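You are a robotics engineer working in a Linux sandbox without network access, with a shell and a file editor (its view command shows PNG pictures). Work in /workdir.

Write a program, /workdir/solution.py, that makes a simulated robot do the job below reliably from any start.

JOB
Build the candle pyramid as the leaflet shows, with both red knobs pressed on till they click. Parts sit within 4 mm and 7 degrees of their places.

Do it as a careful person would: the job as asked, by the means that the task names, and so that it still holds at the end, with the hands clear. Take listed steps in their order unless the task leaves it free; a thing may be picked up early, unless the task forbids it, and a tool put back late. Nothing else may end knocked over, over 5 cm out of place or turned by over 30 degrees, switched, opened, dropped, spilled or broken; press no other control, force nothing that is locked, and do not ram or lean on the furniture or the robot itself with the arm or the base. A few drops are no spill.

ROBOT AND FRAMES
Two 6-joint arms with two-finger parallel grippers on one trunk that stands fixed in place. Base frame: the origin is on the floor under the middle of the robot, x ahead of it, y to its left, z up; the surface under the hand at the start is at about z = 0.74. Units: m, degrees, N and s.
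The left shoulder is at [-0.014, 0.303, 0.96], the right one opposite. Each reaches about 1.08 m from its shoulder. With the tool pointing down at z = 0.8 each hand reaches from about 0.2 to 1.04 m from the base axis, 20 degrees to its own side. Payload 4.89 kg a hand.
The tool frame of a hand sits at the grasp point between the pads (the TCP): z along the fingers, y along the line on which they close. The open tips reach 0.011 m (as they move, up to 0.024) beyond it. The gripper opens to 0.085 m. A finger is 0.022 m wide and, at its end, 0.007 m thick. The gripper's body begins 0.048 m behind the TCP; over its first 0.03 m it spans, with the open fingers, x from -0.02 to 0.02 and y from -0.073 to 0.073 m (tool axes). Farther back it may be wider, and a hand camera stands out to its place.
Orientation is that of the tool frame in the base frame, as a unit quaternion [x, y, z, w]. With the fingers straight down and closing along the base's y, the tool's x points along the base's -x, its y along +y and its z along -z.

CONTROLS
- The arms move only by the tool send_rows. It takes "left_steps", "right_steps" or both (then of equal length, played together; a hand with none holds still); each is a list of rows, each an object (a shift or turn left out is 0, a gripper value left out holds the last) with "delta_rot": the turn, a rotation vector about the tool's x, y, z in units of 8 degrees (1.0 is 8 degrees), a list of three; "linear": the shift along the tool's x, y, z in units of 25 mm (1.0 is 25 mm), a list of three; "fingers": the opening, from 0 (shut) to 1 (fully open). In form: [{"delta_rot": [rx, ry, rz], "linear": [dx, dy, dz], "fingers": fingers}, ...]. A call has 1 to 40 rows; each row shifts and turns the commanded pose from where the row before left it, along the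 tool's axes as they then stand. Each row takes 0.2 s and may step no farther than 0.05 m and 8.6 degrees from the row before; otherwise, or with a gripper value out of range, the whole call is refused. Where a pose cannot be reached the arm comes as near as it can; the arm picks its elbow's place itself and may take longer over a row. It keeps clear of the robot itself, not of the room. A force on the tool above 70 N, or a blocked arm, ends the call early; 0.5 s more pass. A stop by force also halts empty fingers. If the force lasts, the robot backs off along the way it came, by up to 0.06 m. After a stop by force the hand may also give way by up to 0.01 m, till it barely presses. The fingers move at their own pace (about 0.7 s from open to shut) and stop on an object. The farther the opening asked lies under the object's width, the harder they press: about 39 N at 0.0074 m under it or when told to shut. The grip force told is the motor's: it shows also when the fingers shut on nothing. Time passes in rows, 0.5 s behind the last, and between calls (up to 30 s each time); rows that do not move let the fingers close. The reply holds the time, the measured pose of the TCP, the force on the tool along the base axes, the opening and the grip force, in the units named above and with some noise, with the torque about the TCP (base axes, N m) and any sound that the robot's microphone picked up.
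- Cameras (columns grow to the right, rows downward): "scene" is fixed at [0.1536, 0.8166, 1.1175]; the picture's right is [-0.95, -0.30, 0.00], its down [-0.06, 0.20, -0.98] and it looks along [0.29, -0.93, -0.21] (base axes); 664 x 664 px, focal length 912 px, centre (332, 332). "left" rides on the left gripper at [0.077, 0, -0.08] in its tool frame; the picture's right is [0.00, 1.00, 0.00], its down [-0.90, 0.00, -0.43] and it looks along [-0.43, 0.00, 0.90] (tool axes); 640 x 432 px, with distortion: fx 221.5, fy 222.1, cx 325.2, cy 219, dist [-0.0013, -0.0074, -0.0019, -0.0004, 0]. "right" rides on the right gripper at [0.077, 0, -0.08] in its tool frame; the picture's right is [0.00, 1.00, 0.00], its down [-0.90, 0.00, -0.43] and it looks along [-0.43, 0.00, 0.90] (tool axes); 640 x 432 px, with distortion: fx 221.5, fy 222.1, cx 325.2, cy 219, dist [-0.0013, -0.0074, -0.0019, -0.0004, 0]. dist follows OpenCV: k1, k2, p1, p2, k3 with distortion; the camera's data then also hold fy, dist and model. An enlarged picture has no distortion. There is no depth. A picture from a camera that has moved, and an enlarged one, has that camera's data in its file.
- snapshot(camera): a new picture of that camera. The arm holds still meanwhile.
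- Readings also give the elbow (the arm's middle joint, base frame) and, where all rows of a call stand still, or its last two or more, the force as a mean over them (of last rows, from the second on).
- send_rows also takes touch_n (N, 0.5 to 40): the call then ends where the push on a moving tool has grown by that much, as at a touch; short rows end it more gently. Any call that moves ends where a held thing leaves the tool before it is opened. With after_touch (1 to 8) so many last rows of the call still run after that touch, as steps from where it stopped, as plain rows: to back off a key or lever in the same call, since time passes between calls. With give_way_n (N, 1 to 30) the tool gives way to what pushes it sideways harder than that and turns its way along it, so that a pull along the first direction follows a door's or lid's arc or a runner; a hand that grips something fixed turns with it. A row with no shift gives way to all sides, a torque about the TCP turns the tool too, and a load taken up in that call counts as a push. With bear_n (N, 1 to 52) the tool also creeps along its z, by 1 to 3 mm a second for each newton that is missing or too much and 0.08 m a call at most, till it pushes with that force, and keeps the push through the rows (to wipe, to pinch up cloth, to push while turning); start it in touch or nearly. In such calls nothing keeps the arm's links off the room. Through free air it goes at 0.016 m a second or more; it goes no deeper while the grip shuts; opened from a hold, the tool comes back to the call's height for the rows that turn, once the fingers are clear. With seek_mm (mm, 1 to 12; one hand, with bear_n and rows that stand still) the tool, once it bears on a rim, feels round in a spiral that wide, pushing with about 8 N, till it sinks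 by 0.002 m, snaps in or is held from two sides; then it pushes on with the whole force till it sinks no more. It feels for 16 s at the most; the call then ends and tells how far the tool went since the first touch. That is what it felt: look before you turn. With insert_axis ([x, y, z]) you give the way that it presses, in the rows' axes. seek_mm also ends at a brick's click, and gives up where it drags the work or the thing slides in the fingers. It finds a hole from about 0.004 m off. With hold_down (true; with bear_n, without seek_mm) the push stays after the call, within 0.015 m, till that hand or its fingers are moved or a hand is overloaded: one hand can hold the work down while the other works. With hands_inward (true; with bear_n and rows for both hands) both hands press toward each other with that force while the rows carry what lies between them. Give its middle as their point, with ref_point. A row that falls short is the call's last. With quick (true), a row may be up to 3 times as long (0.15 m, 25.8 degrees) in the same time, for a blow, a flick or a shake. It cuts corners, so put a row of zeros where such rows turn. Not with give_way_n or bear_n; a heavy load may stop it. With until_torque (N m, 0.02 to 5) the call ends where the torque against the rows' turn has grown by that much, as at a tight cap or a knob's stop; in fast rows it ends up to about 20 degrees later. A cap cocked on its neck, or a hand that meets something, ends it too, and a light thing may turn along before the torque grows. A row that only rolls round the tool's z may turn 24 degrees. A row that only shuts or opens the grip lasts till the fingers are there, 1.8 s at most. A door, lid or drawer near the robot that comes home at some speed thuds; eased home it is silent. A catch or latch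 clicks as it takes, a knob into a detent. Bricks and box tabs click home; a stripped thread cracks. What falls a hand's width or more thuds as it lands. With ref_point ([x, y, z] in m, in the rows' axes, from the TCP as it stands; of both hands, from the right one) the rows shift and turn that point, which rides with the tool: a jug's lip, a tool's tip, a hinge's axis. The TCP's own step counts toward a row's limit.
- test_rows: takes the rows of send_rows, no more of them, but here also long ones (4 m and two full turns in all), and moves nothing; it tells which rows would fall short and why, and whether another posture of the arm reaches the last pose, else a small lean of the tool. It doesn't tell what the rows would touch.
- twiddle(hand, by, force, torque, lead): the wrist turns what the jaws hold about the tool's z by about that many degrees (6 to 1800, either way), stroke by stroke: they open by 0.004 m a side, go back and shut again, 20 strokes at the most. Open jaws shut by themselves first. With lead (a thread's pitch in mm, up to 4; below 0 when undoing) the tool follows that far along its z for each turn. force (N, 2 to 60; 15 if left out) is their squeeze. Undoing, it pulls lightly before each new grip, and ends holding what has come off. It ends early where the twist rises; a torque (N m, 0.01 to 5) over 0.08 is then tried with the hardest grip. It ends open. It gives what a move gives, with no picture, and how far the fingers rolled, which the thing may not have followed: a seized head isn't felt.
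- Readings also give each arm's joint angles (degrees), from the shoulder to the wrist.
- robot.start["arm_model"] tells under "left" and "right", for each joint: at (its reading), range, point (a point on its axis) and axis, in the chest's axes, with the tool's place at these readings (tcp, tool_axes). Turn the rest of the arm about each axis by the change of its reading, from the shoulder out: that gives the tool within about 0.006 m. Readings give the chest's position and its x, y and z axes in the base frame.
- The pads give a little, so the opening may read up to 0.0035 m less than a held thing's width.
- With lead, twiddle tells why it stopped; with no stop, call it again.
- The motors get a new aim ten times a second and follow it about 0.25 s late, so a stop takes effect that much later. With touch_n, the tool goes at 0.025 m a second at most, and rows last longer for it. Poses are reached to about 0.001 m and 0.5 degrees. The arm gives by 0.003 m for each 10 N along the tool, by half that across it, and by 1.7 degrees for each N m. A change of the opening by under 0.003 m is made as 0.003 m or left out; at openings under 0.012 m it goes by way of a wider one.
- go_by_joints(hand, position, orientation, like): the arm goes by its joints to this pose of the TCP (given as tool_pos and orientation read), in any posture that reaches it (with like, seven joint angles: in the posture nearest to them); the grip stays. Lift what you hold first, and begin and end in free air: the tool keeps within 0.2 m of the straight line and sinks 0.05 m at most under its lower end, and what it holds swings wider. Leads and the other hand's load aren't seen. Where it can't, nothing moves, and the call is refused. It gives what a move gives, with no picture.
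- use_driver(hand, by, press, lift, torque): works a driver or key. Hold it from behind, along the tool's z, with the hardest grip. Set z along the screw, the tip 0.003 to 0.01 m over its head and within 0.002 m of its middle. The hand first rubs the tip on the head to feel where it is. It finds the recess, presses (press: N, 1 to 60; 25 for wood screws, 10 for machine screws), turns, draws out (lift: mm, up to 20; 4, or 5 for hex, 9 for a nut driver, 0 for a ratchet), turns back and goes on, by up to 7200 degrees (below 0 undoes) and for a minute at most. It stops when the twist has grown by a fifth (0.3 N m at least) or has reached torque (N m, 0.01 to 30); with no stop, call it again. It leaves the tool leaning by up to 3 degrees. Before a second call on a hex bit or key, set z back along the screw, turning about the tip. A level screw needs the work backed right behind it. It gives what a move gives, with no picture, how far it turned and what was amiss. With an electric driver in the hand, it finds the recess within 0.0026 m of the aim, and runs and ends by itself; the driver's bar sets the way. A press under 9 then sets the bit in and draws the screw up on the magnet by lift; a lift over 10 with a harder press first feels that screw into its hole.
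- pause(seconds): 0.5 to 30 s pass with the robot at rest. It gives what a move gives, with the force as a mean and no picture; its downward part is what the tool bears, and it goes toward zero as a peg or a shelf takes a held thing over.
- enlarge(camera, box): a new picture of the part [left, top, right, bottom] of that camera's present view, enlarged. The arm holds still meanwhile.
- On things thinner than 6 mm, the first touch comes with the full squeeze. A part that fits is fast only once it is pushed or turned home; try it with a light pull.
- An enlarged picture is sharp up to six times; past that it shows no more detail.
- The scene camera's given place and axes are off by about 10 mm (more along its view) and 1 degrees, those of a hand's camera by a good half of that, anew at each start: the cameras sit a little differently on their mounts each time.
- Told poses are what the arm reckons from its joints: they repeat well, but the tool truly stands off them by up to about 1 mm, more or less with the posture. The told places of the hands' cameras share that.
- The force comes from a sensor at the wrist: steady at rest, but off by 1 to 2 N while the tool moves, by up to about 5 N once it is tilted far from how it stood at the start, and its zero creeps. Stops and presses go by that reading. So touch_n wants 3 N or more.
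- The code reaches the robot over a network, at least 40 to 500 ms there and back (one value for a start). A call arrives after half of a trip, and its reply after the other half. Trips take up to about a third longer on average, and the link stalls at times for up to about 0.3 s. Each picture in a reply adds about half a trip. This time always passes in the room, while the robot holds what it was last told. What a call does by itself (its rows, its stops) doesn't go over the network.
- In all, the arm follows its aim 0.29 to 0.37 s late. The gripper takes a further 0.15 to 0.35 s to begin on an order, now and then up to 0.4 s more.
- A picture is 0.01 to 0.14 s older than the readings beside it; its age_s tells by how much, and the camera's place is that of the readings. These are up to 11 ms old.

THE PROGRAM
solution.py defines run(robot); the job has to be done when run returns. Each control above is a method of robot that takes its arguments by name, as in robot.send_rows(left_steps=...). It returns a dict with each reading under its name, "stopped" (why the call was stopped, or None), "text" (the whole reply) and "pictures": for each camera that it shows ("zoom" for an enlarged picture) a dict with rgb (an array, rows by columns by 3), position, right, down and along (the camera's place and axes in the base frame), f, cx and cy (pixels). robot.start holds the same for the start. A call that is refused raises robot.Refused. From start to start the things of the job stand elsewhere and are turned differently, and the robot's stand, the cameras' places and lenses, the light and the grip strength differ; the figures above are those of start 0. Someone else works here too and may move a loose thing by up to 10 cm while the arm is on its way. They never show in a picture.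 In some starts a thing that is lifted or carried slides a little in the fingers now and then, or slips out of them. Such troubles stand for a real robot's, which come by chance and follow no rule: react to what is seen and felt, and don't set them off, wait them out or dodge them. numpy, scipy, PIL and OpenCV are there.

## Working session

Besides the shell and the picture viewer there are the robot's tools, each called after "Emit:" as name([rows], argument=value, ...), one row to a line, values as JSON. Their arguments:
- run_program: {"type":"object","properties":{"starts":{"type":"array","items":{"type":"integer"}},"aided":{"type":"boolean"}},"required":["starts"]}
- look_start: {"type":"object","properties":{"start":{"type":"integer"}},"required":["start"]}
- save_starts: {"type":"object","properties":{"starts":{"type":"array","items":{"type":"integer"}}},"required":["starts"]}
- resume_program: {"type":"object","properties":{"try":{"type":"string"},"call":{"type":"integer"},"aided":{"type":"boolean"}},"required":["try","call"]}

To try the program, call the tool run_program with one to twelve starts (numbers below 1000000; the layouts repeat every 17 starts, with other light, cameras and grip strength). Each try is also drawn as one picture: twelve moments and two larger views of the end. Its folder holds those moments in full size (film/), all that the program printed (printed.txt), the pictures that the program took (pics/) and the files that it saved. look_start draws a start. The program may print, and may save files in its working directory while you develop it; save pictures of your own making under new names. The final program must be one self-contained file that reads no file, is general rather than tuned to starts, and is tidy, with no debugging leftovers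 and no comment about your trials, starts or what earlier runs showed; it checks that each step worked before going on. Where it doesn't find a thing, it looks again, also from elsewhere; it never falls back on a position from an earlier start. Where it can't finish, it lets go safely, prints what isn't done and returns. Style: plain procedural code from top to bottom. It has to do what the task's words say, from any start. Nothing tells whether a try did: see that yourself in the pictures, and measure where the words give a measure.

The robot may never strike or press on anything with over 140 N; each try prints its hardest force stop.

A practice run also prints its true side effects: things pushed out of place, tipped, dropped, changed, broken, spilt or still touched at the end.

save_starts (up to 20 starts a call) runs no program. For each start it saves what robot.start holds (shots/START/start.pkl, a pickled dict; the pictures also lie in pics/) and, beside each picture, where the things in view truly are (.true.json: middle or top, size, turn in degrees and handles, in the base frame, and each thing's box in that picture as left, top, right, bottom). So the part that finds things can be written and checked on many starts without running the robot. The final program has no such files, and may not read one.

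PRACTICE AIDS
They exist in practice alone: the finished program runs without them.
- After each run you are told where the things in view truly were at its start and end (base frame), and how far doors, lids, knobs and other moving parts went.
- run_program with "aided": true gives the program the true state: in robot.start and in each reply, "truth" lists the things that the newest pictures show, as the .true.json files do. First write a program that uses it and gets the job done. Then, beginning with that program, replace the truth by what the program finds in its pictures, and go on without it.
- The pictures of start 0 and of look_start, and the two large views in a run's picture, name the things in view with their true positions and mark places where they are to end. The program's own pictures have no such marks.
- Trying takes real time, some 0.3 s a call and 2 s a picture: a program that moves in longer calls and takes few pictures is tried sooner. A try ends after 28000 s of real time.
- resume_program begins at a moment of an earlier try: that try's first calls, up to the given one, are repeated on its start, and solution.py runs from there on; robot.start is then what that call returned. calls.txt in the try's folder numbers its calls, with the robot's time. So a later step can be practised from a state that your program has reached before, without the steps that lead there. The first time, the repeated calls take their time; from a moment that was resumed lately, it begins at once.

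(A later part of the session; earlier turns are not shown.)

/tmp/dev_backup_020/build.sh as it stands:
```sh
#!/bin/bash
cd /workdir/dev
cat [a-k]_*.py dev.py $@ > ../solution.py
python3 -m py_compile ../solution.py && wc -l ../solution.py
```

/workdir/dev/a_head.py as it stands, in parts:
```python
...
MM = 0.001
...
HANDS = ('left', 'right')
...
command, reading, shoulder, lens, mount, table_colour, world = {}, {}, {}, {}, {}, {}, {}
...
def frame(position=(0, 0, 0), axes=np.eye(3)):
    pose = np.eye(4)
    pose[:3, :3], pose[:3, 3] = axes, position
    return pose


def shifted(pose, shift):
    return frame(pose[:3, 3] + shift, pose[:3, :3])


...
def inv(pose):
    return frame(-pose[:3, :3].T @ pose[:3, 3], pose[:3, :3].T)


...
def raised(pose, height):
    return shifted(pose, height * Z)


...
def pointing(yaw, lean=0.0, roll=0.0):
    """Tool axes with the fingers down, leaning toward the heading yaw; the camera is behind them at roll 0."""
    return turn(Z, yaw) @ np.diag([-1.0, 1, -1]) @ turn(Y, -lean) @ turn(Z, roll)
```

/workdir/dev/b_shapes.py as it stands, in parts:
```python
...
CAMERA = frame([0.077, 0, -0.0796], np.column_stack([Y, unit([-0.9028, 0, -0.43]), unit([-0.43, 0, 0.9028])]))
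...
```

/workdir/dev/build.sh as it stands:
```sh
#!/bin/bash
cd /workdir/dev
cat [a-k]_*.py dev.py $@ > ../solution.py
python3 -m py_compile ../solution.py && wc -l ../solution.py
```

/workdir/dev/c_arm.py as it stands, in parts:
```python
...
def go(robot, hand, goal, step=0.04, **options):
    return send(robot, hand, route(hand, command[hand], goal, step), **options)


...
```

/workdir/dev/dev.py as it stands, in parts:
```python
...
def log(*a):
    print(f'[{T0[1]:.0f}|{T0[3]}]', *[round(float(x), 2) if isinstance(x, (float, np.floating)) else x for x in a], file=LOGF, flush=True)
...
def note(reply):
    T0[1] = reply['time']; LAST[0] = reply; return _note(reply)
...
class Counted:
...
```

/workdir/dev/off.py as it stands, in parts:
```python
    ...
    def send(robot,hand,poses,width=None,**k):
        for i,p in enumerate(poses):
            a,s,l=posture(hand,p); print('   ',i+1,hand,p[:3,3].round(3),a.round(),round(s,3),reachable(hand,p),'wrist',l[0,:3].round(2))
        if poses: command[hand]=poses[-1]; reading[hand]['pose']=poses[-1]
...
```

```bash
cd /workdir/dev; cat > /tmp/peek.py <<'E'

def run(robot):
    robot = Counted(robot); note(robot.start); command.update({k: reading[k]["pose"] for k in HANDS}); shoulder.update(left=np.array([.06,.42,.96]),right=np.array([.06,-.42,.96])); world['base'] = frame([.63, .21, .76]); h = 'left'
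    def show(tag):
        p = robot.enlarge(camera=h, box=[300, 200, 360, 260])['pictures']['zoom']
        told = frame(p['position'], np.column_stack([p['right'], p['down'], p['along']])) @ inv(CAMERA)
        log(tag, ((reading[h]['pose'] - command[h])[:3, 3] / MM).round(1), ((told - command[h])[:3, 3] / MM).round(1), Rotation.from_matrix(told[:3, :3] @ command[h][:3, :3].T).as_rotvec(degrees=True).round(2))
    for spot, roll in (([.70, .20, .99], 30),):
        go(robot, h, frame(spot, pointing(0, 0, roll)), rest=1); show('there')
        for k in range(6):
            go(robot, h, raised(command[h], -0.01), step=0.002, rest=2); show('down')
        for k in range(4):
            go(robot, h, raised(command[h], -0.005), step=0.001, rest=2, touch_n=7); show('down touch')
        for k in range(6):
            go(robot, h, shifted(command[h], 0.0003 * X), rest=2); show('+x')
        for k in range(6):
            go(robot, h, shifted(command[h], 0.0003 * Y), rest=2); show('+y')
        for k in range(6):
            c = shifted(command[h], -0.0002 * X)
            send(robot, h, [raised(c, 0.004), c], rest=2); show('-x hop')
        for k in range(6):
            go(robot, h, raised(command[h], 0.01), step=0.02, rest=2); show('up')
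        for k in range(4):
            go(robot, h, raised(command[h], -0.01), step=0.02, rest=2); show('down1')
E
./build.sh /tmp/peek.py
```

```text
1863 ../solution.py
```

Emit:
resume_program(try="027_start5", call=228)

```text
start 5: the program ran to its end; ended at 390 s after 78 calls; force stops 0; side effects: pyramid candle1 is still touched; picture: runs/032_start5/film.png
truly, at the start (base frame, m): pyramid base middle [0.63, 0.21, 0.751], turned -50.0 degrees; thin candle middle [0.422, 0.365, 0.778], turned -49.0 degrees; thin candle middle [0.468, 0.312, 0.778], turned -49.0 degrees; thin candle middle [0.464, 0.402, 0.778], turned -49.0 degrees; thin candle middle [0.51, 0.349, 0.778], turned -49.0 degrees; turned pillar middle [0.49, 0.458, 0.814], turned -49.0 degrees; turned pillar middle [0.57, 0.368, 0.814], turned -49.0 degrees; wooden tree middle [0.345, 0.252, 0.752], turned 146.0 degrees; wooden snowman middle [0.489, 0.189, 0.751], turned 82.0 degrees; thin spindle middle [0.53, 0.413, 0.817], turned -49.0 degrees; white turntable middle [0.761, 0.01, 0.767], turned -38.0 degrees; green beam middle [0.741, -0.08, 0.764], turned -38.0 degrees; vane wheel middle [0.907, 0.007, 0.778], turned -38.0 degrees; round knob middle [0.875, -0.117, 0.768], turned -163.0 degrees; round knob middle [0.855, -0.172, 0.768], turned 86.0 degrees; green t-shirt middle [0.614, 0.558, 0.775], its own corners (two of the hem, then the upper outer ends) [[0.56, 0.473, 0.742], [0.634, 0.527, 0.741], [0.715, 0.558, 0.741], [0.521, 0.602, 0.741]], the middle of its top edge [0.655, 0.654, 0.748], 22% lying open
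truly, at the end (base frame, m): pyramid base middle [0.63, 0.21, 0.751], turned -50.0 degrees; thin candle middle [0.422, 0.365, 0.778], turned -49.0 degrees; thin candle middle [0.701, 0.201, 0.904], turned -34.0 degrees; thin candle middle [0.464, 0.402, 0.778], turned -49.0 degrees; thin candle middle [0.51, 0.349, 0.778], turned -49.0 degrees; turned pillar middle [0.49, 0.458, 0.814], turned -49.0 degrees; turned pillar middle [0.57, 0.368, 0.814], turned -49.0 degrees; wooden tree middle [0.606, 0.187, 0.791], turned -17.0 degrees; wooden snowman middle [0.654, 0.233, 0.791], turned 57.0 degrees; thin spindle middle [0.53, 0.413, 0.817], turned -49.0 degrees; white turntable middle [0.63, 0.21, 0.771], turned -47.0 degrees; green beam middle [0.741, -0.08, 0.764], turned -38.0 degrees; vane wheel middle [0.907, 0.007, 0.778], turned -38.0 degrees; round knob middle [0.875, -0.117, 0.768], turned -163.0 degrees; round knob middle [0.855, -0.172, 0.768], turned 86.0 degrees; pyramid leaflet middle [0.932, 0.361, 0.873], turned -55.0 degrees
```

```bash
cd /workdir/dev; d=$(ls -d ../runs/*_start5 | tail -1); echo $d; grep -v "^\S* T " $d/log.txt | cut -c1-130 | tr -s ' ' | cut -d' ' -f2-
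```

```text
../runs/032_start5
there [-0.3 -0.2 -0.1] [-1.5 -0.2 -0.4] [-0.24 -0.16 -0.46]
down [-0.2 -0.3 -0.3] [-1.8 -0.5 -0.4] [-0.25 -0.2 -0.49]
down [ 0. -0.1 -1. ] [-1.7 -0.6 -1.1] [-0.24 -0.2 -0.49]
down [-0.1 -0.5 -0.4] [-1.7 -0.6 -0.5] [-0.25 -0.21 -0.48]
down [ 0. -0.3 -0.7] [-1.6 -0.8 -1.1] [-0.25 -0.2 -0.49]
down [-0.1 -0.6 -1.2] [-1.6 -0.7 -1.5] [-0.25 -0.22 -0.5 ]
down [ 0.2 -0.6 -1.9] [-1.2 -0.9 -2.2] [-0.25 -0.18 -0.49]
down touch [-0.4 0.4 -1.1] [-1.8 0.1 -1.3] [-0.25 -0.19 -0.47]
down touch [-0.3 0.2 -1.1] [-1.8 -0.1 -1. ] [-0.26 -0.2 -0.48]
down touch [-0.1 0.2 -0.6] [-1.7 -0.2 -0.7] [-0.25 -0.2 -0.49]
down touch [-0.1 0.1 -0.7] [-1.6 -0.4 -0.8] [-0.25 -0.19 -0.48]
+x [-0.4 0.1 -0.6] [-1.9 -0.4 -0.8] [-0.25 -0.2 -0.48]
+x [ 0.2 -0.1 -0.5] [-1.4 -0.7 -0.7] [-0.25 -0.21 -0.49]
+x [-0.1 -0.1 -0.5] [-1.7 -0.7 -0.7] [-0.25 -0.21 -0.49]
+x [-0.4 -0.1 -0.5] [-2. -0.7 -0.7] [-0.25 -0.21 -0.49]
+x [ 0.3 -0.1 -0.7] [-1.3 -0.4 -0.9] [-0.25 -0.2 -0.48]
+x [ 0. -0.1 -0.6] [-1.6 -0.4 -0.9] [-0.25 -0.2 -0.48]
+y [ 0. -0.4 -0.6] [-1.6 -0.7 -0.9] [-0.25 -0.2 -0.48]
+y [ 0. -0.7 -0.6] [-1.6 -1. -0.9] [-0.25 -0.2 -0.48]
+y [ 0. -1. -0.6] [-1.6 -1.3 -0.9] [-0.25 -0.2 -0.49]
+y [ 0.4 -0.5 -0.7] [-1.1 -1.1 -0.9] [-0.26 -0.21 -0.48]
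+y [ 0.4 -0.8 -0.7] [-1. -1.4 -0.9] [-0.26 -0.2 -0.48]
+y [ 0. -0.1 -0.5] [-1.1 -0.5 -0.6] [-0.25 -0.22 -0.5 ]
-x hop [ 0.2 -0.2 -0.2] [-1. -0.5 -0.4] [-0.25 -0.21 -0.5 ]
-x hop [ 0.4 -0.2 -0.8] [-0.7 -0.5 -0.9] [-0.26 -0.21 -0.5 ]
-x hop [ 0.7 -0.2 -0.5] [-0.5 -0.5 -0.6] [-0.26 -0.21 -0.5 ]
-x hop [ 0.2 -0.5 -0.5] [-1.1 -1. -0.8] [-0.26 -0.18 -0.49]
-x hop [ 0.4 -0.5 -0.6] [-0.9 -1. -0.8] [-0.26 -0.18 -0.49]
-x hop [ 0.7 -0.6 -0.3] [-0.7 -1. -0.5] [-0.26 -0.18 -0.49]
up [ 0.3 -0.5 -0.6] [-1.1 -1. -0.8] [-0.26 -0.19 -0.5 ]
up [ 0.3 -0.7 -0.6] [-1.3 -0.8 -0.9] [-0.26 -0.22 -0.48]
up [ 0.4 -0.5 -0.8] [-1. -1.2 -0.8] [-0.26 -0.19 -0.48]
up [ 0.3 -0.6 -0.6] [-1.1 -0.9 -0.8] [-0.25 -0.2 -0.47]
up [ 0.3 -0.5 -0.2] [-1.4 -0.9 -0.5] [-0.25 -0.21 -0.49]
up [ 0.1 -0.6 -0.5] [-1.3 -1. -0.6] [-0.25 -0.2 -0.49]
down1 [ 0.2 -0.6 -0.3] [-1.4 -0.8 -0.5] [-0.25 -0.18 -0.47]
down1 [ 0.1 -0.6 -0.4] [-1.4 -1.2 -0.6] [-0.24 -0.19 -0.49]
down1 [ 0.1 -0.7 -0.5] [-1.5 -0.8 -0.5] [-0.24 -0.2 -0.48]
down1 [ 0.1 -0.8 -0.8] [-1.2 -1. -0.8] [-0.23 -0.19 -0.47]
```

```bash
cd /workdir/dev; for r in 027_start10 027_start4 021_start1 021_start7; do echo $r; grep "lower\|pressed\|tips\|seated\|TROUBLE\|lost" ../runs/$r/log.txt | sed 's/^\S* *//' | awk '/^seated/{print acc, "=>", $2, $4, $5, $6; acc=""; next} {acc=acc" | "$0}' | tr -s ' ' | cut -c1-250; done
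```

```text
027_start10
 | lower [-0.14 0.01 0.01] [ 0.3 -0.3 1.6] True [] => turntable 0.4 0.08 0.17
 => tree 0.43 0.56 0.47
 => snowman 0.69 -0.03 0.15
 | lower [ 0.4 -0.14 3.45] [-0.9 -0.5 -1.3] True [] | pressed 28.7 -1.05 [-3.8 1.9] [] => candle 0.14 -0.36 0.39
 | lower [ 0.12 -0.13 9.14] [-0.7 -0.3 1. ] True [] | pressed 28.6 -0.76 [-5.1 2.7] [] => candle 0.52 -0.42 0.19
 | lower [ 0.92 -0.15 5.77] [ 0.2 -0.8 -1.1] True [] | pressed 31.7 -1.53 [-7.4 -0.1] [] => candle 0.66 -0.76 0.35
 | lower [ 0.55 -0.06 -0.23] [-0.1 -1.1 3.7] False [] => candle 1.06 -0.32 0.98
 | lower [-0.44 0.5 0.1 ] [ 0. -0.3 1.6] True [] => pillar 0.59 -0.29 0.23
 | lower [0.15 0.08 0.05] [-0.4 -1.4 1.2] True [] => pillar 0.12 0.73 0.18
 | lower [-0.48 -0.04 0.33] [-0.4 -0.6 0.4] True [] => spindle 0.6 0.43 0.32
 | lower [-0.15 -0.06 -3.79] [ 0.4 -0.6 -0.7] False [] | lower [-0.46 -0.3 0.28] [ 0. -1.3 6.5] False [] => beam 1.31 0.52 0.22
 | lower [0.2 0.47 0.89] [ 0. -0.1 1.7] True [] => knob 1.17 1.66 0.58
 | tips [-0.01 0.06 -6.61] [] | pressed 12.5 10.4 [-0.4 -1.1] ['heard: snap'] => knob 1.34 1.0 0.68
 | lower [0.18 0.51 0.63] [ 0.4 -0.6 1.8] True [] => knob 1.3 1.88 0.17
 | tips [ 0.94 0.05 -7.03] [] | pressed 12.4 10.6 [-0.3 -0.8] ['heard: snap'] => knob 1.12 1.11 0.56
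 | lower [0.58 0.55 0.87] [-0.1 -0.3 1.1] True [] => wheel 0.74 0.29 0.18
027_start4
 | lower [-0.11 -0.01 0.04] [0.2 0.4 0.7] True [] => turntable 0.47 0.19 0.43
 => tree 0.33 0.01 0.16
 | lower [ 0.79 0.44 -0.31] [ 0.4 -0.2 0.6] True [] => snowman 0.67 0.04 0.08
 | lower [-0.1 -0.14 0.68] [0.6 0.6 0.7] True [] => candle 0.38 -0.0 0.29
 | lower [ 0.59 -0.17 -0.35] [1. 0.6 0.2] True [] => candle 0.15 -0.28 0.63
 | lower [ 0.18 -0.1 -0.26] [0.1 0.1 5.2] False [] => candle 0.4 -0.6 0.39
 | lower [ 0.48 -0.31 -0.08] [0.6 0.4 0. ] True [] => candle 0.1 -0.34 0.24
 | lost stopped in row 8 (right hand): the held thing left the tool; the commanded pose is now the measured one 0.0 [ 0.68 -0.34 0.81] [] | TROUBLE the pillar slipped out of the fingers | lower [ 0.19 -0.93 0.54] [ 0.7 0.4 -0.8] True [] => pillar 0.0
 | lower [0.13 0.09 0.38] [ 1.2 -1.3 -1.1] True [] => pillar 0.56 0.53 0.19
 | lower [ 0.13 -0.33 0.65] [ 0.6 0.7 -0.5] True [] => spindle 0.85 0.68 0.53
 | lower [ 0.5 0.39 -3.25] [ 0.3 0.4 -2. ] False [] | lower [ 0.56 0.44 -0.61] [0.1 0.4 0.1] True [] => beam 0.62 0.21 0.37
 | lower [-0.05 -0.03 0.94] [0.8 0.5 0.2] True [] => knob 0.07 1.24 0.44
 | tips [ 0.86 -0.61 -7.25] [] | pressed 9.7 10.6 [-0.7 0.6] ['heard: snap'] => knob 0.25 -0.16 0.4
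 | lower [0.99 0.71 0.87] [ 0.1 0.4 -0.2] True [] => knob 0.66 0.9 0.6
 | tips [ 0.1 -0.56 -7.12] [] | pressed 11.8 10.8 [0. 0.5] ['heard: snap'] => knob 0.44 0.23 0.64
 | lower [ 0.15 0.02 -1.61] [0.5 0.4 1.5] False [] => wheel 0.53 0.01 0.11
021_start1
 | lower [ 0.27 -0.01 5.82] [ 0. 0.3 -1.3] True [] => turntable 0.2 0.65 0.38
 | lower [ 1.43 -0.37 -0.34] [0.1 0.3 1.4] True [] => snowman 0.67 0.57 0.12
 | lower [-0.6 -0.19 0.01] [-1. 0. 0.9] True [] => tree 0.98 0.87 0.13
 | lower [ 0.52 0.19 -0. ] [-1.3 0.9 4.9] False [] => candle 0.42 -0.07 0.2
 | lower [ 1.03 -0.14 -0.62] [-1.5 0.3 5.1] False [] => candle 0.72 -0.27 0.91
 | lower [ 0.19 0.06 -0.02] [0. 0.1 1.2] True [] => candle 0.35 -0.52 0.37
 | lower [ 0.34 -0.42 8.79] [-0.4 0.8 0.7] True [] | pressed 24.1 -4.01 [-5.6 3.6] [] => candle 1.55 -0.46 1.69
 | lower [ 0.23 -1.13 0.31] [-1. 0.8 2.3] True [] => pillar 0.62 0.42 0.06
 | lower [ 0.09 -0.25 0.38] [-1.1 0.8 1. ] True [] => pillar 0.45 0.61 0.06
 | lower [0.9 0.99 0.35] [-1.6 0. 1.6] True [] => spindle 1.3 0.11 0.65
 | lower [-0.51 0.02 -3.25] [ 0.8 -0.4 -0.7] False [] | lower [ 0.7 -0.66 -0.11] [-0.2 -0.7 5.7] False [] => beam 1.64 0.92 0.57
 | lower [0.52 0.11 1.51] [0.8 0. 1. ] True [] => knob 1.94 1.41 0.25
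 | tips [ 0.31 0.21 -7.02] [] | pressed 19.6 10.4 [-0.3 -0.6] ['heard: snap'] => knob 1.33 0.86 0.21
 | lower [-0.01 -0.57 1.11] [0.6 0.1 1.1] True [] => knob 0.74 1.69 0.62
 | tips [ 0.34 -0.54 -7.41] [] | pressed 12.1 10.6 [ 0.3 -0.2] ['heard: snap'] => knob 0.36 0.99 0.69
 | lower [ 1.2 0.22 -0.02] [ 0.2 -0.3 5. ] False [] => wheel 0.46 0.44 0.23
021_start7
 | lower [ 0.06 0.27 -0.13] [ 0. -0.6 1.1] True [] => turntable 0.45 0.15 6.31
 => turntable 0.83 -0.07 5.92
 => turntable 0.38 0.1 0.17
 | lower [0.56 0.23 0.58] [ 0.5 -0.2 1.4] True [] => tree 0.69 0.17 0.26
 | lower [-0.06 -0.52 -0.34] [-0.4 -0.7 4.7] False [] | lower [ 0.27 -0.27 0.56] [ 2.3 0.8 -0.1] True [] => snowman 1.33 0.34 0.59
 | lower [-0.33 0.25 7.23] [0.7 0.1 0.9] True [] | pressed 6.0 -1.77 [-0.2 1.5] [] => candle 0.82 -0.92 0.53
 | lower [0.92 0.93 6.74] [ 1. -0.4 0.9] True [] | pressed 4.4 -2.36 [2.7 2.1] [] => candle 0.91 -0.05 0.51
 | lower [-0.07 0.29 6.52] [ 0.4 -1.2 -1.9] True [] | pressed 6.2 -0.88 [-0.3 -0.6] [] => candle 0.78 -0.32 1.14
 | lower [0.71 0.74 0.38] [-1.2 -1.5 6.3] False [] => candle 0.42 0.45 1.32
 | lower [ 1.07 0.8 -0.18] [-0.2 -0.2 5.2] False [] => pillar 0.21 0.33 0.08
 | lower [ 0.09 0.2 -0.31] [ 0.5 -0.8 5.3] False [] => pillar 0.43 0.29 0.15
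 | lower [ 0.01 -0.93 0.53] [-0.3 0. 1. ] True [] => spindle 0.58 0.35 0.1
 | lower [ 0.02 0.16 -3.3 ] [ 0.3 -0.8 -0.2] False [] | lower [-0.32 0.3 0.46] [-0.1 -0.6 0.6] True [] => beam 1.52 -0.24 0.4
 | lower [0.27 0.21 0.52] [ 0.1 -0.9 5.5] False [] => knob 0.3 0.94 0.98
 | tips [ 0.18 0.02 -7.8 ] [] | pressed 9.0 10.9 [ 0.1 -0.9] ['heard: snap'] => knob 0.68 -0.3 0.85
 | lower [ 0.36 -0.26 0.28] [ 0.4 -0.6 6.7] False [] => knob 0.9 1.08 0.73
 | tips [-0.08 -0.49 -7.19] [] | pressed 17.7 10.3 [ 0.3 -1.3] ['heard: snap'] => knob 0.81 0.15 0.77
 | lower [-0.3 0.41 -1.3 ] [ 0.7 -0.9 4.2] False [] => wheel 0.9 -0.23 0.18
```

```bash
cd /workdir/dev; wc -l *.py | tail -70 | grep -E "^ *[0-9]+ ([a-k]_|dev)" ; cat i_hands.py
```

```text
   104 a_head.py
   173 b_shapes.py
   166 c_arm.py
   163 d_see.py
    44 dev.py
   318 e_find.py
   241 f_plan.py
   103 g_start.py
    99 h_work.py
   159 i_hands.py
   269 j_build.py


# ---------------------------------------------------------------- taking and placing

def seize(robot, part, plan):
    """Comes down round a part and shuts the fingers on it."""
    hand, kind = plan['hand'], part['kind']
    fly(robot, hand, raised(plan['pick'], plan['rise']), width=opening(kind))
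    touched = go(robot, hand, plan['pick'], step=0.005, rest=1, touch_n=6)
    short = (reading[hand]['pose'] - plan['pick'])[2, 3]
    if touched: log('  down', touched, (reading[hand]['pose'] - plan['pick'])[:3, 3] / MM, reading[hand]['force'])
    if short < 0.003:
        settle(robot, hand, raised(plan['pick'], short + 0.0005 if touched else 0))
        offset = carry(inv(reading[hand]['pose']), plan['pick'][:3, 3]) * [1, 0, 1]
        width = set_fingers(robot, hand, 0)
        log('  shut', width / MM, reading[hand]['force'], (reading[hand]['pose'] - plan['pick'])[:3, 3] / MM)
        if abs(width - GRIP[kind][3] * MM) < 0.003:
            part.update(hand=hand, grip=shifted(plan['grip'], offset), turned=plan['turned'], floor=0, came_from=part['pose'], tries=0)
            return
        set_fingers(robot, hand, opening(kind))
    raise Trouble(f'the fingers did not get round the {kind}')


def hover(robot, part, seat, depth):
    """Holds a part still just over a seat so deep; gives what the force reads in free air."""
    hand, goal = part['hand'], seat @ inv(part['grip'])
    go(robot, hand, raised(goal, max(depth + 0.003, (command[hand] - goal)[2, 3])), step=0.02)
    settle(robot, hand, raised(goal, depth + 0.003))
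    return reading[hand]['force']


def lower(robot, part, seat, depth):
    """Brings the held part down toward a seat so deep, till it touches; tells how far short of it it ended."""
    hand, idle = part['hand'], hover(robot, part, seat, depth)
    touched = go(robot, hand, raised(seat @ inv(part['grip']), -0.003), step=0.002, rest=2, touch_n=7)
    log('  lower', (part['pose'] - seat)[:3, 3] / MM, reading[hand]['force'], touched, heard())
    unload(robot, hand, idle[2])
    return (part['pose'] - seat)[2, 3]


def dip(robot, part, seat, depth):
    """Brings a figure's peg well into its hole without bearing on the turntable, which would tip; tells whether it hangs free."""
    hand, idle = part['hand'], hover(robot, part, seat, depth)
    for _ in range(3):
        touched = go(robot, hand, raised(seat @ inv(part['grip']), 0.0022), step=0.001, rest=3, touch_n=4)
        if touched:
            send(robot, hand, [], rest=2)
        log('  dip', (part['pose'] - seat)[:3, 3] / MM, reading[hand]['force'] - idle, touched, heard())
        if np.linalg.norm(reading[hand]['force'] - idle) > 2:
            break
        if not touched:
            return True
    return False


def unload(robot, hand, idle):
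    """Draws the tool up slowly till it no longer presses; idle is what the force read in free air."""
    for _ in range(5):
        push = reading[hand]['force'][2] - idle
        if push < 2.5:
            break
        go(robot, hand, raised(command[hand], push * 0.0003), step=0.002, rest=2)


def press(robot, hand, way, force):
    """Pushes down a little at a time, till the tool has gone this far, bears with this force or something clicks."""
    idle, end = reading[hand]['force'][2], reading[hand]['pose'][2, 3] - way
    for _ in range(24):
        push = reading[hand]['force'][2] - idle
        if push > force or reading[hand]['pose'][2, 3] + push * 0.0001 < end or clicked():
            break
        go(robot, hand, raised(command[hand], -0.002), step=0.001, rest=2, touch_n=25)
    log('   pressed', push, (reading[hand]['pose'][2, 3] - end) / MM, reading[hand]['force'][:2], sounds)
    unload(robot, hand, idle)


def clicked():
    return any('snap' in sound or 'click' in sound for sound in sounds)


def insert(robot, part, seat, depth):
    """Puts the held part into a seat, feeling round for the hole if it lands on the rim; tells whether it went in."""
    hand, kind = part['hand'], part['kind']
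    on_turntable = kind in FIGURES and apart(seat, world['base']) < 0.05
    ahead = unit(((seat - world['base'])[:3, 3] if on_turntable else np.cross(Z, command[hand][:3, 1])) * [1, 1, 0])
    sounds.clear()
    for forth, aside in ((0, 0), (1.3, 0), (-1.3, 0), (0, 1.3), (0, -1.3), (2.6, 0), (-2.6, 0)):
        aim = shifted(seat, (forth * ahead + aside * np.cross(ahead, Z)) * MM)
        if on_turntable:
            went_in = dip(robot, part, aim, depth)
        else:
            short = lower(robot, part, aim, depth)
            if kind in TIGHT and 0.0022 < short < depth - 0.0015:
                press(robot, hand, short, 28)
            went_in = (part['pose'] - aim)[2, 3] < max(depth - 0.003, 0.003)
        if went_in:
            return True
        go(robot, hand, raised(command[hand], 0.006), step=0.002)
        measure_grip(robot, hand, part)
    return False


def let_go(robot, part):
    """Opens the fingers and draws them up clear of the part."""
    hand, kind = part.pop('hand'), part['kind']
    set_fingers(robot, hand, max(opening(kind), reading[hand]['width'] + 0.012))
    go(robot, hand, within_reach(hand, raised(command[hand], rise_for(kind, part['pose'], command[hand]))), step=0.01)


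def set_down(robot, part, rest):
    """Puts the held part down outside the pyramid."""
    hand, kind = part['hand'], part['kind']
    depth = SUNK[kind] * MM if kind in SUNK and tilt(rest) < 8 else 0
    fly(robot, hand, within_reach(hand, raised(rest @ inv(part['grip']), depth + 0.025)))
    measure_grip(robot, hand, part)
    if not insert(robot, part, rest, depth):
        lower(robot, part, rest, depth)
    let_go(robot, part)
    part.update(loose_part(kind, part['pose']))


def put_back(robot, part):
    """Puts the held part back where it came from, or else on a clear spot of the table."""
    tree, cloth = obstacles(), cKDTree(world['cloth'])
    rests = [part['came_from']] + [spun(rest, a) for rest in resting_places(part) for a in range(0, 360, 30)]
    rests = (rest for rest in rests if placing_risk(part['hand'], part['kind'], part['grip'], rest, 0, 0.005, tree, cloth) < np.inf)
    set_down(robot, part, next(rests, part['came_from']))


def push_home(robot, hand, part):
    """Presses on the top of a seated part with the shut finger tips."""
    top, tree, balls = carry(part['pose'], (TIGHT[part['kind']] * MM + 0.008) * Z), obstacles(part), hand_balls(0.0)
    yaw = heading(top - shoulder[hand])
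    poses = [frame(top, pointing(yaw, lean, roll)) @ frame(-finger_reach(0) * Z) for lean in (0, 10, 20, 30) for roll in range(-150, 151, 30)]
    poses = [pose for pose in poses if reachable(hand, pose) and gaps(hand, raised(pose, -0.016), balls, tree).min() > 0.002]
    if not poses:
        raise Trouble(f"there is no room to press the {part['kind']} home")
    above = min(poses, key=lambda pose: posture_change(hand, pose) + 10 * angle_between(pose[:3, 2], -Z))
    set_fingers(robot, hand, 0)
    fly(robot, hand, raised(above, 0.02))
    settle(robot, hand, above)
    sounds.clear()
    go(robot, hand, raised(above, -0.012), step=0.002, rest=1, touch_n=5)
    log('   tips', (reading[hand]['pose'] - above)[:3, 3] / MM, sounds)
    press(robot, hand, 0.012, 52 if part['kind'] == 'knob' else 42)
    part.update(pressed=part['pressed'] + 1, clicked=part['clicked'] or clicked())
    go(robot, hand, raised(above, 0.02), step=0.01)
    set_fingers(robot, hand, 0.06)


def retreat(robot, hand):
    """Draws a hand straight up out of the work."""
    command[hand] = reading[hand]['pose']
    if not held(hand) and reading[hand]['width'] > 0.003 and reading[hand]['squeeze'] > 8:
        set_fingers(robot, hand, reading[hand]['width'] + 0.012)
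    if command[hand][2, 3] < 0.98:
        go(robot, hand, within_reach(hand, raised(command[hand], 0.98 - command[hand][2, 3])), step=0.005, touch_n=20)
    if not held(hand) and abs(reading[hand]['width'] - 0.06) > 0.01:
        set_fingers(robot, hand, 0.06)
```

```bash
cd /workdir/dev; cat a_head.py c_arm.py dev.py
```

```text
"""Build the candle pyramid: turntable, figures, candles, pillars, spindle, beam, knobs, vane wheel.

Poses are 4 x 4 matrices in the base frame, in metres; shapes are given in millimetres. A part's
frame lies in the middle of its lower end, with z along its axis.
"""
import functools
import itertools

import cv2
import numpy as np
from scipy import ndimage
from scipy.optimize import least_squares
from scipy.spatial import cKDTree
from scipy.spatial.distance import cdist
from scipy.spatial.transform import Rotation

MM = 0.001
X, Y, Z = np.eye(3)
HANDS = ('left', 'right')
SIDE = {'left': -1, 'right': 1}
TABLE, BOARD, BASE = 0.740, 0.758, 0.760
RED, GREEN, ORANGE, WHITE, BLACK, PALE, BRASS, BARE = range(8)

command, reading, shoulder, lens, mount, table_colour, world = {}, {}, {}, {}, {}, {}, {}
parts, failed, mistaken, sounds = [], [], [], []
offsets = {hand: [] for hand in HANDS}


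class Trouble(Exception):
    """A step did not work out."""


# ---------------------------------------------------------------- geometry

def unit(v):
    v = np.asarray(v, float)
    return v / np.maximum(np.linalg.norm(v, axis=-1, keepdims=True), 1e-12)


def turn(axis, degrees):
    x, y, z = unit(axis)
    cross, a = np.array([[0, -z, y], [z, 0, -x], [-y, x, 0]]), np.radians(degrees)
    return np.eye(3) + np.sin(a) * cross + (1 - np.cos(a)) * cross @ cross


def frame(position=(0, 0, 0), axes=np.eye(3)):
    pose = np.eye(4)
    pose[:3, :3], pose[:3, 3] = axes, position
    return pose


def shifted(pose, shift):
    return frame(pose[:3, 3] + shift, pose[:3, :3])


def nudged(pose, step):
    return pose @ frame(step[:3], Rotation.from_rotvec(step[3:]).as_matrix())


def inv(pose):
    return frame(-pose[:3, :3].T @ pose[:3, 3], pose[:3, :3].T)


def carry(pose, points):
    return np.asarray(points, float) @ pose[:3, :3].T + pose[:3, 3]


def heading(v):
    return np.degrees(np.arctan2(v[1], v[0]))


def toward(degrees):
    return np.array([np.cos(np.radians(degrees)), np.sin(np.radians(degrees)), 0])


def wrap(angle, period=360):
    return (angle + period / 2) % period - period / 2


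def angle_between(a, b):
    return np.degrees(np.arccos(np.clip(unit(a) @ unit(b), -1, 1)))


def raised(pose, height):
    return shifted(pose, height * Z)


def spun(pose, degrees):
    return pose @ frame(axes=turn(Z, degrees))


def tilt(pose):
    return angle_between(pose[:3, 2], Z)


def apart(a, b):
    """Distance between two poses, seen from above."""
    return np.linalg.norm((a - b)[:2, 3])


def pointing(yaw, lean=0.0, roll=0.0):
    """Tool axes with the fingers down, leaning toward the heading yaw; the camera is behind them at roll 0."""
    return turn(Z, yaw) @ np.diag([-1.0, 1, -1]) @ turn(Y, -lean) @ turn(Z, roll)


# ---------------------------------------------------------------- the arms

def other(hand):
    return HANDS[hand == 'left']


def posture(hand, pose):
    """The arm's swing and its wrist's pitch, bend and roll at a tool pose, its stretch, and the lower links as balls."""
    side, (x, _, z, tcp) = SIDE[hand], pose[:3].T
    wrist = tcp - 0.242 * z
    out = wrist - shoulder[hand]
    swing = heading(out) - side * np.degrees(np.arcsin(min(1, 0.134 / np.hypot(out[0], out[1]))))
    ahead, across = toward(swing), toward(swing + 90)
    link = unit([z[1] * across[2] - z[2] * across[1], z[2] * across[0], z[0] * across[1] - z[1] * across[0]])
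    far, high = (out - 0.1 * link) @ ahead, (out - 0.1 * link)[2]
    stretch = np.hypot(far, high)
    pitch = np.degrees(np.arctan2(-link[2], link @ ahead))
    roll = side * np.degrees(np.arctan2(pose[:3, 1] @ link, -x @ link))
    angles = np.array([swing, pitch, angle_between(side * z, across), roll])
    slope = np.arctan2(high, far) - np.arccos(np.clip((stretch ** 2 + 0.392 ** 2 - 0.425 ** 2) / (0.784 * stretch), -1, 1))
    joint, forearm = wrist - 0.1 * link, np.cos(slope) * ahead + np.sin(slope) * Z
    centres = [wrist, wrist + 0.03 * link, joint, joint - side * 0.06 * across]
    centres += [joint - side * 0.127 * across - t * forearm for t in (0, 0.08, 0.16, 0.24)]
    return angles, stretch, np.column_stack([centres, np.full(len(centres), 0.058)])


def posture_axes(hand, angles):
    swing, pitch, bend, roll = angles
    return turn(Z, swing) @ turn(Y, pitch) @ turn(X, SIDE[hand] * (90 - bend)) @ pointing(0, 0, SIDE[hand] * roll)


def headroom(centres, radii):
    """How far each ball is from the wall behind the table and from the shelf on that wall."""
    if 'back' not in world:
        return np.ones(len(radii))
    return np.interp(centres[:, 2] + radii, [1.2, 1.34], [0.44, 0.21]) - carry(inv(world['back']), centres)[:, 0] - radii


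def reachable(hand, pose, spare=0.0):
    """Tells whether a tool pose is within the joints' ranges, and clear of the wall and the rest of the robot."""
    (swing, pitch, bend, roll), stretch, links = posture(hand, pose)
    if not (0.16 + spare < stretch < 0.810 - spare and abs(swing) < 80 and abs(pitch) < 80 and 25 < bend < 141 - 300 * spare
            and abs(roll) < 173 - 500 * spare):
        return False
    centres, radii = np.vstack([carry(pose, BULK[:, :3]), links[:4, :3]]), np.r_[BULK[:, 3], links[:4, 3]] + spare
    elbow = links[4, :3] + 0.392 * unit(links[5, :3] - links[4, :3])
    upper = np.linspace(shoulder[hand], elbow, 12) + SIDE[hand] * 0.135 * toward(swing + 90)
    if headroom(np.vstack([centres, links[4:, :3], elbow, upper[-1]]), np.r_[radii, np.full(6, 0.06)]).min() < 0:
        return False
    return ((cdist(centres, upper).min(1) > radii + 0.09).all() and np.hypot(upper[:, 0] + 0.15, upper[:, 1]).min() > 0.18
            and (np.hypot(*np.maximum(centres[:, ::2] - [0.15, 0.76], 0).T) > radii + 0.055).all()
            and np.linalg.norm(centres - shoulder[other(hand)], axis=1).min() > 0.3 and (links[2, :3] - shoulder[hand]) @ toward(swing) > 0.02)


def held(hand):
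    return next((part for part in parts if part.get('hand') == hand), None)


def in_hand():
    return held('left') or held('right')


def built(*kinds):
    return [part for part in parts if 'seat' in part and part['kind'] in (kinds or [part['kind']])]


def move_base(pose):
    for part in built():
        part['pose'] = pose @ inv(world['base']) @ part['pose']
    world['base'] = pose


def forget(part):
    parts[:] = [kept for kept in parts if kept is not part]


def note(reply):
    sounds.extend(line for line in reply['text'].splitlines() if line.startswith('heard'))
    for hand in HANDS:
        axes = Rotation.from_quat(reply[hand + '_orientation']).as_matrix()
        reading[hand] = dict(pose=frame(reply[hand + '_tool_pos'], axes), width=reply[hand + '_gripper_width'],
                             squeeze=reply[hand + '_gripper_force'], force=np.array(reply[hand + '_contact_force']))
        if held(hand):
            held(hand)['pose'] = reading[hand]['pose'] @ held(hand)['grip']
    return reply


def within_reach(hand, pose):
    """The pose, drawn toward the shoulder as far as the arm needs."""
    excess = posture(hand, pose)[1] - 0.811
    return shifted(pose, 1.2 * excess * unit((shoulder[hand] - pose[:3, 3]) * [1, 1, 0])) if excess > 0 else pose


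def route(hand, start, goal, step=0.04):
    """Poses from start to goal, on an arc round the shoulder and with the wrist's joints turning evenly."""
    def coordinates(pose):
        out = pose[:3, 3] - shoulder[hand]
        return np.r_[np.hypot(out[0], out[1]), heading(out), out[2], posture(hand, pose)[0]]
    a, b = coordinates(start), coordinates(goal)
    n = int(np.linalg.norm((goal - start)[:3, 3]) / step) + 1
    while True:
        poses = [frame(shoulder[hand] + c[0] * toward(c[1]) + c[2] * Z, posture_axes(hand, c[3:])) for c in np.linspace(a, b, n + 1)[1:]]
        poses = [within_reach(hand, pose) for pose in poses]
        excess = max(max(np.arccos(min(1, ((p * q)[:3, :3].sum() - 1) / 2)) / np.radians(8.4), np.linalg.norm((p - q)[:3, 3]) / 0.048)
                     for p, q in zip([within_reach(hand, start)] + poses, poses))
        if excess < 1:
            return poses
        n = max(n + 1, int(n * excess))


def rows_for(hand, poses):
    steps = [inv(last) @ pose for last, pose in zip([command[hand], *poses], poses)]
    return [{'linear': (step[:3, 3] / 0.025).tolist(),
             'delta_rot': (Rotation.from_matrix(step[:3, :3]).as_rotvec(degrees=True) / 8).tolist()} for step in steps]


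def test(robot, hand, poses):
    """What the robot says to taking the arm through these poses."""
    stride = len(poses) // 40 + 1
    reply = robot.test_rows(**{hand + '_steps': rows_for(hand, poses[::-stride][::-1])})
    if 'fall short' in reply['text']: log('   test', reply['text'], poses[-1][:3, 3], posture(hand, poses[-1])[:2])
    return reply['text']


def send(robot, hand, poses, width=None, rest=0, **options):
    """Runs the tool through the poses, then through so many rows of rest; tells whether a touch ended it."""
    poses = (poses or [command[hand]]) + (poses or [command[hand]])[-1:] * rest
    for first in range(0, len(poses), 40):
        rows = rows_for(hand, poses[first:first + 40])
        if width is not None and not first:
            rows[0]['fingers'] = min(1.0, width / 0.085)
        reply = note(robot.send_rows(**{hand + '_steps': rows}, **options))
        goal, part = poses[first + len(rows) - 1], held(hand)
        astray = 'short' in reply['text'] or not options and np.linalg.norm((goal - reading[hand]['pose'])[:3, 3]) > 0.01
        command[hand] = reading[hand]['pose'] if reply['stopped'] or astray else goal
        if astray: log('   astray', (goal - reading[hand]['pose'])[:3, 3] / MM, reply['stopped'])
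        if part and (reading[hand]['width'] < 0.003 or 'left the tool' in reply['text']):
            log('   lost', reply['stopped'], reading[hand]['width'], part['pose'][:3, 3], sounds)
            forget(part)
            raise Trouble(f"the {part['kind']} slipped out of the fingers")
        if reply['stopped'] and options:
            return True
        if reply['stopped'] or astray:
            raise Trouble(f"the {hand} arm did not get there: {reply['stopped']}")
    return False


def go(robot, hand, goal, step=0.04, **options):
    return send(robot, hand, route(hand, command[hand], goal, step), **options)


def settle(robot, hand, goal):
    """Brings the tool to a pose near by, till the readings agree with it."""
    go(robot, hand, goal, step=0.02, rest=2)
    for _ in range(3):
        miss = (goal - reading[hand]['pose'])[:3, 3]
        if np.hypot(miss[0], miss[1]) < 0.2 * MM:
            break
        command[hand] = reading[hand]['pose']
        go(robot, hand, goal, rest=2)


def set_fingers(robot, hand, width):
    send(robot, hand, [], width=width, rest=1)
    return reading[hand]['width']

import pickle, time, os, base64, traceback
np.set_printoptions(precision=2, suppress=True, linewidth=200)
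T0 = [time.time(), 0.0, 0, 0]
LAST = [None]
RESUME = None
LOGF = open('log.txt', 'w')
def heard(): return [l for l in LAST[0]['text'].split('\n') if 'heard' in l]
def log(*a):
    print(f'[{T0[1]:.0f}|{T0[3]}]', *[round(float(x), 2) if isinstance(x, (float, np.floating)) else x for x in a], file=LOGF, flush=True)
_look, _note, _run, _take_stock = look, note, run, take_stock
def note(reply):
    T0[1] = reply['time']; LAST[0] = reply; return _note(reply)
def look(robot, hand, points=None, thing=None, margin=0.012):
    v = _look(robot, hand, points, thing, margin); T0[2] += 1; v['n'] = T0[2]
    d = {k: x for k, x in v.items() if k != 'image'}
    d.update(world={k: x for k, x in world.items() if k not in ('cloth', 'table')}, parts=[dict(p) for p in parts], table=dict(table_colour), time=T0[1], thing=thing and dict(thing), mounts=dict(mount))
    cv2.imwrite(f'v{T0[2]:03d}.png', robot.last['pictures']['zoom']['rgb'][:, :, ::-1]); pickle.dump(d, open(f'v{T0[2]:03d}.pkl', 'wb'))
    return v
STATE = ('command', 'reading', 'shoulder', 'lens', 'mount', 'table_colour', 'world', 'parts', 'failed', 'mistaken', 'offsets')
def checkpoint():
    pickle.dump(({k: globals()[k] for k in STATE}, T0), open(f'state{T0[3]}.pkl', 'wb'))
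def take_stock(robot, attempt):
    if RESUME is None or attempt: return _take_stock(robot, attempt)
    S, t = pickle.loads(base64.b64decode(RESUME)); T0[1:] = t[1:]
    for k in S:
        if isinstance(S[k], dict): globals()[k].update(S[k])
        else: globals()[k][:] = S[k]
    for p in parts:
        if 'seat' in p: p['seat'] = next(s for s in SEATS if s[0] == p['seat'][0] and s[2][:2] == p['seat'][2][:2]); p.setdefault('clicked', False); p.setdefault('pressed', 0); p.setdefault('righted', 0)
    world['calibrated'] = list(HANDS)
_wake = wake
def wake(robot):
    if RESUME is None: _wake(robot)
class Counted:
    def __init__(s, r): s.r, s.start, s.Refused = r, r.start, r.Refused
    def __getattr__(s, name):
        def call(**k):
            s.last = getattr(s.r, name)(**k); T0[3] += 1; return s.last
        return call
def run(robot):
    try: _run(Counted(robot))
    except Exception: log('CRASH', traceback.format_exc()); raise
    finally: log('real', time.time() - T0[0])
```

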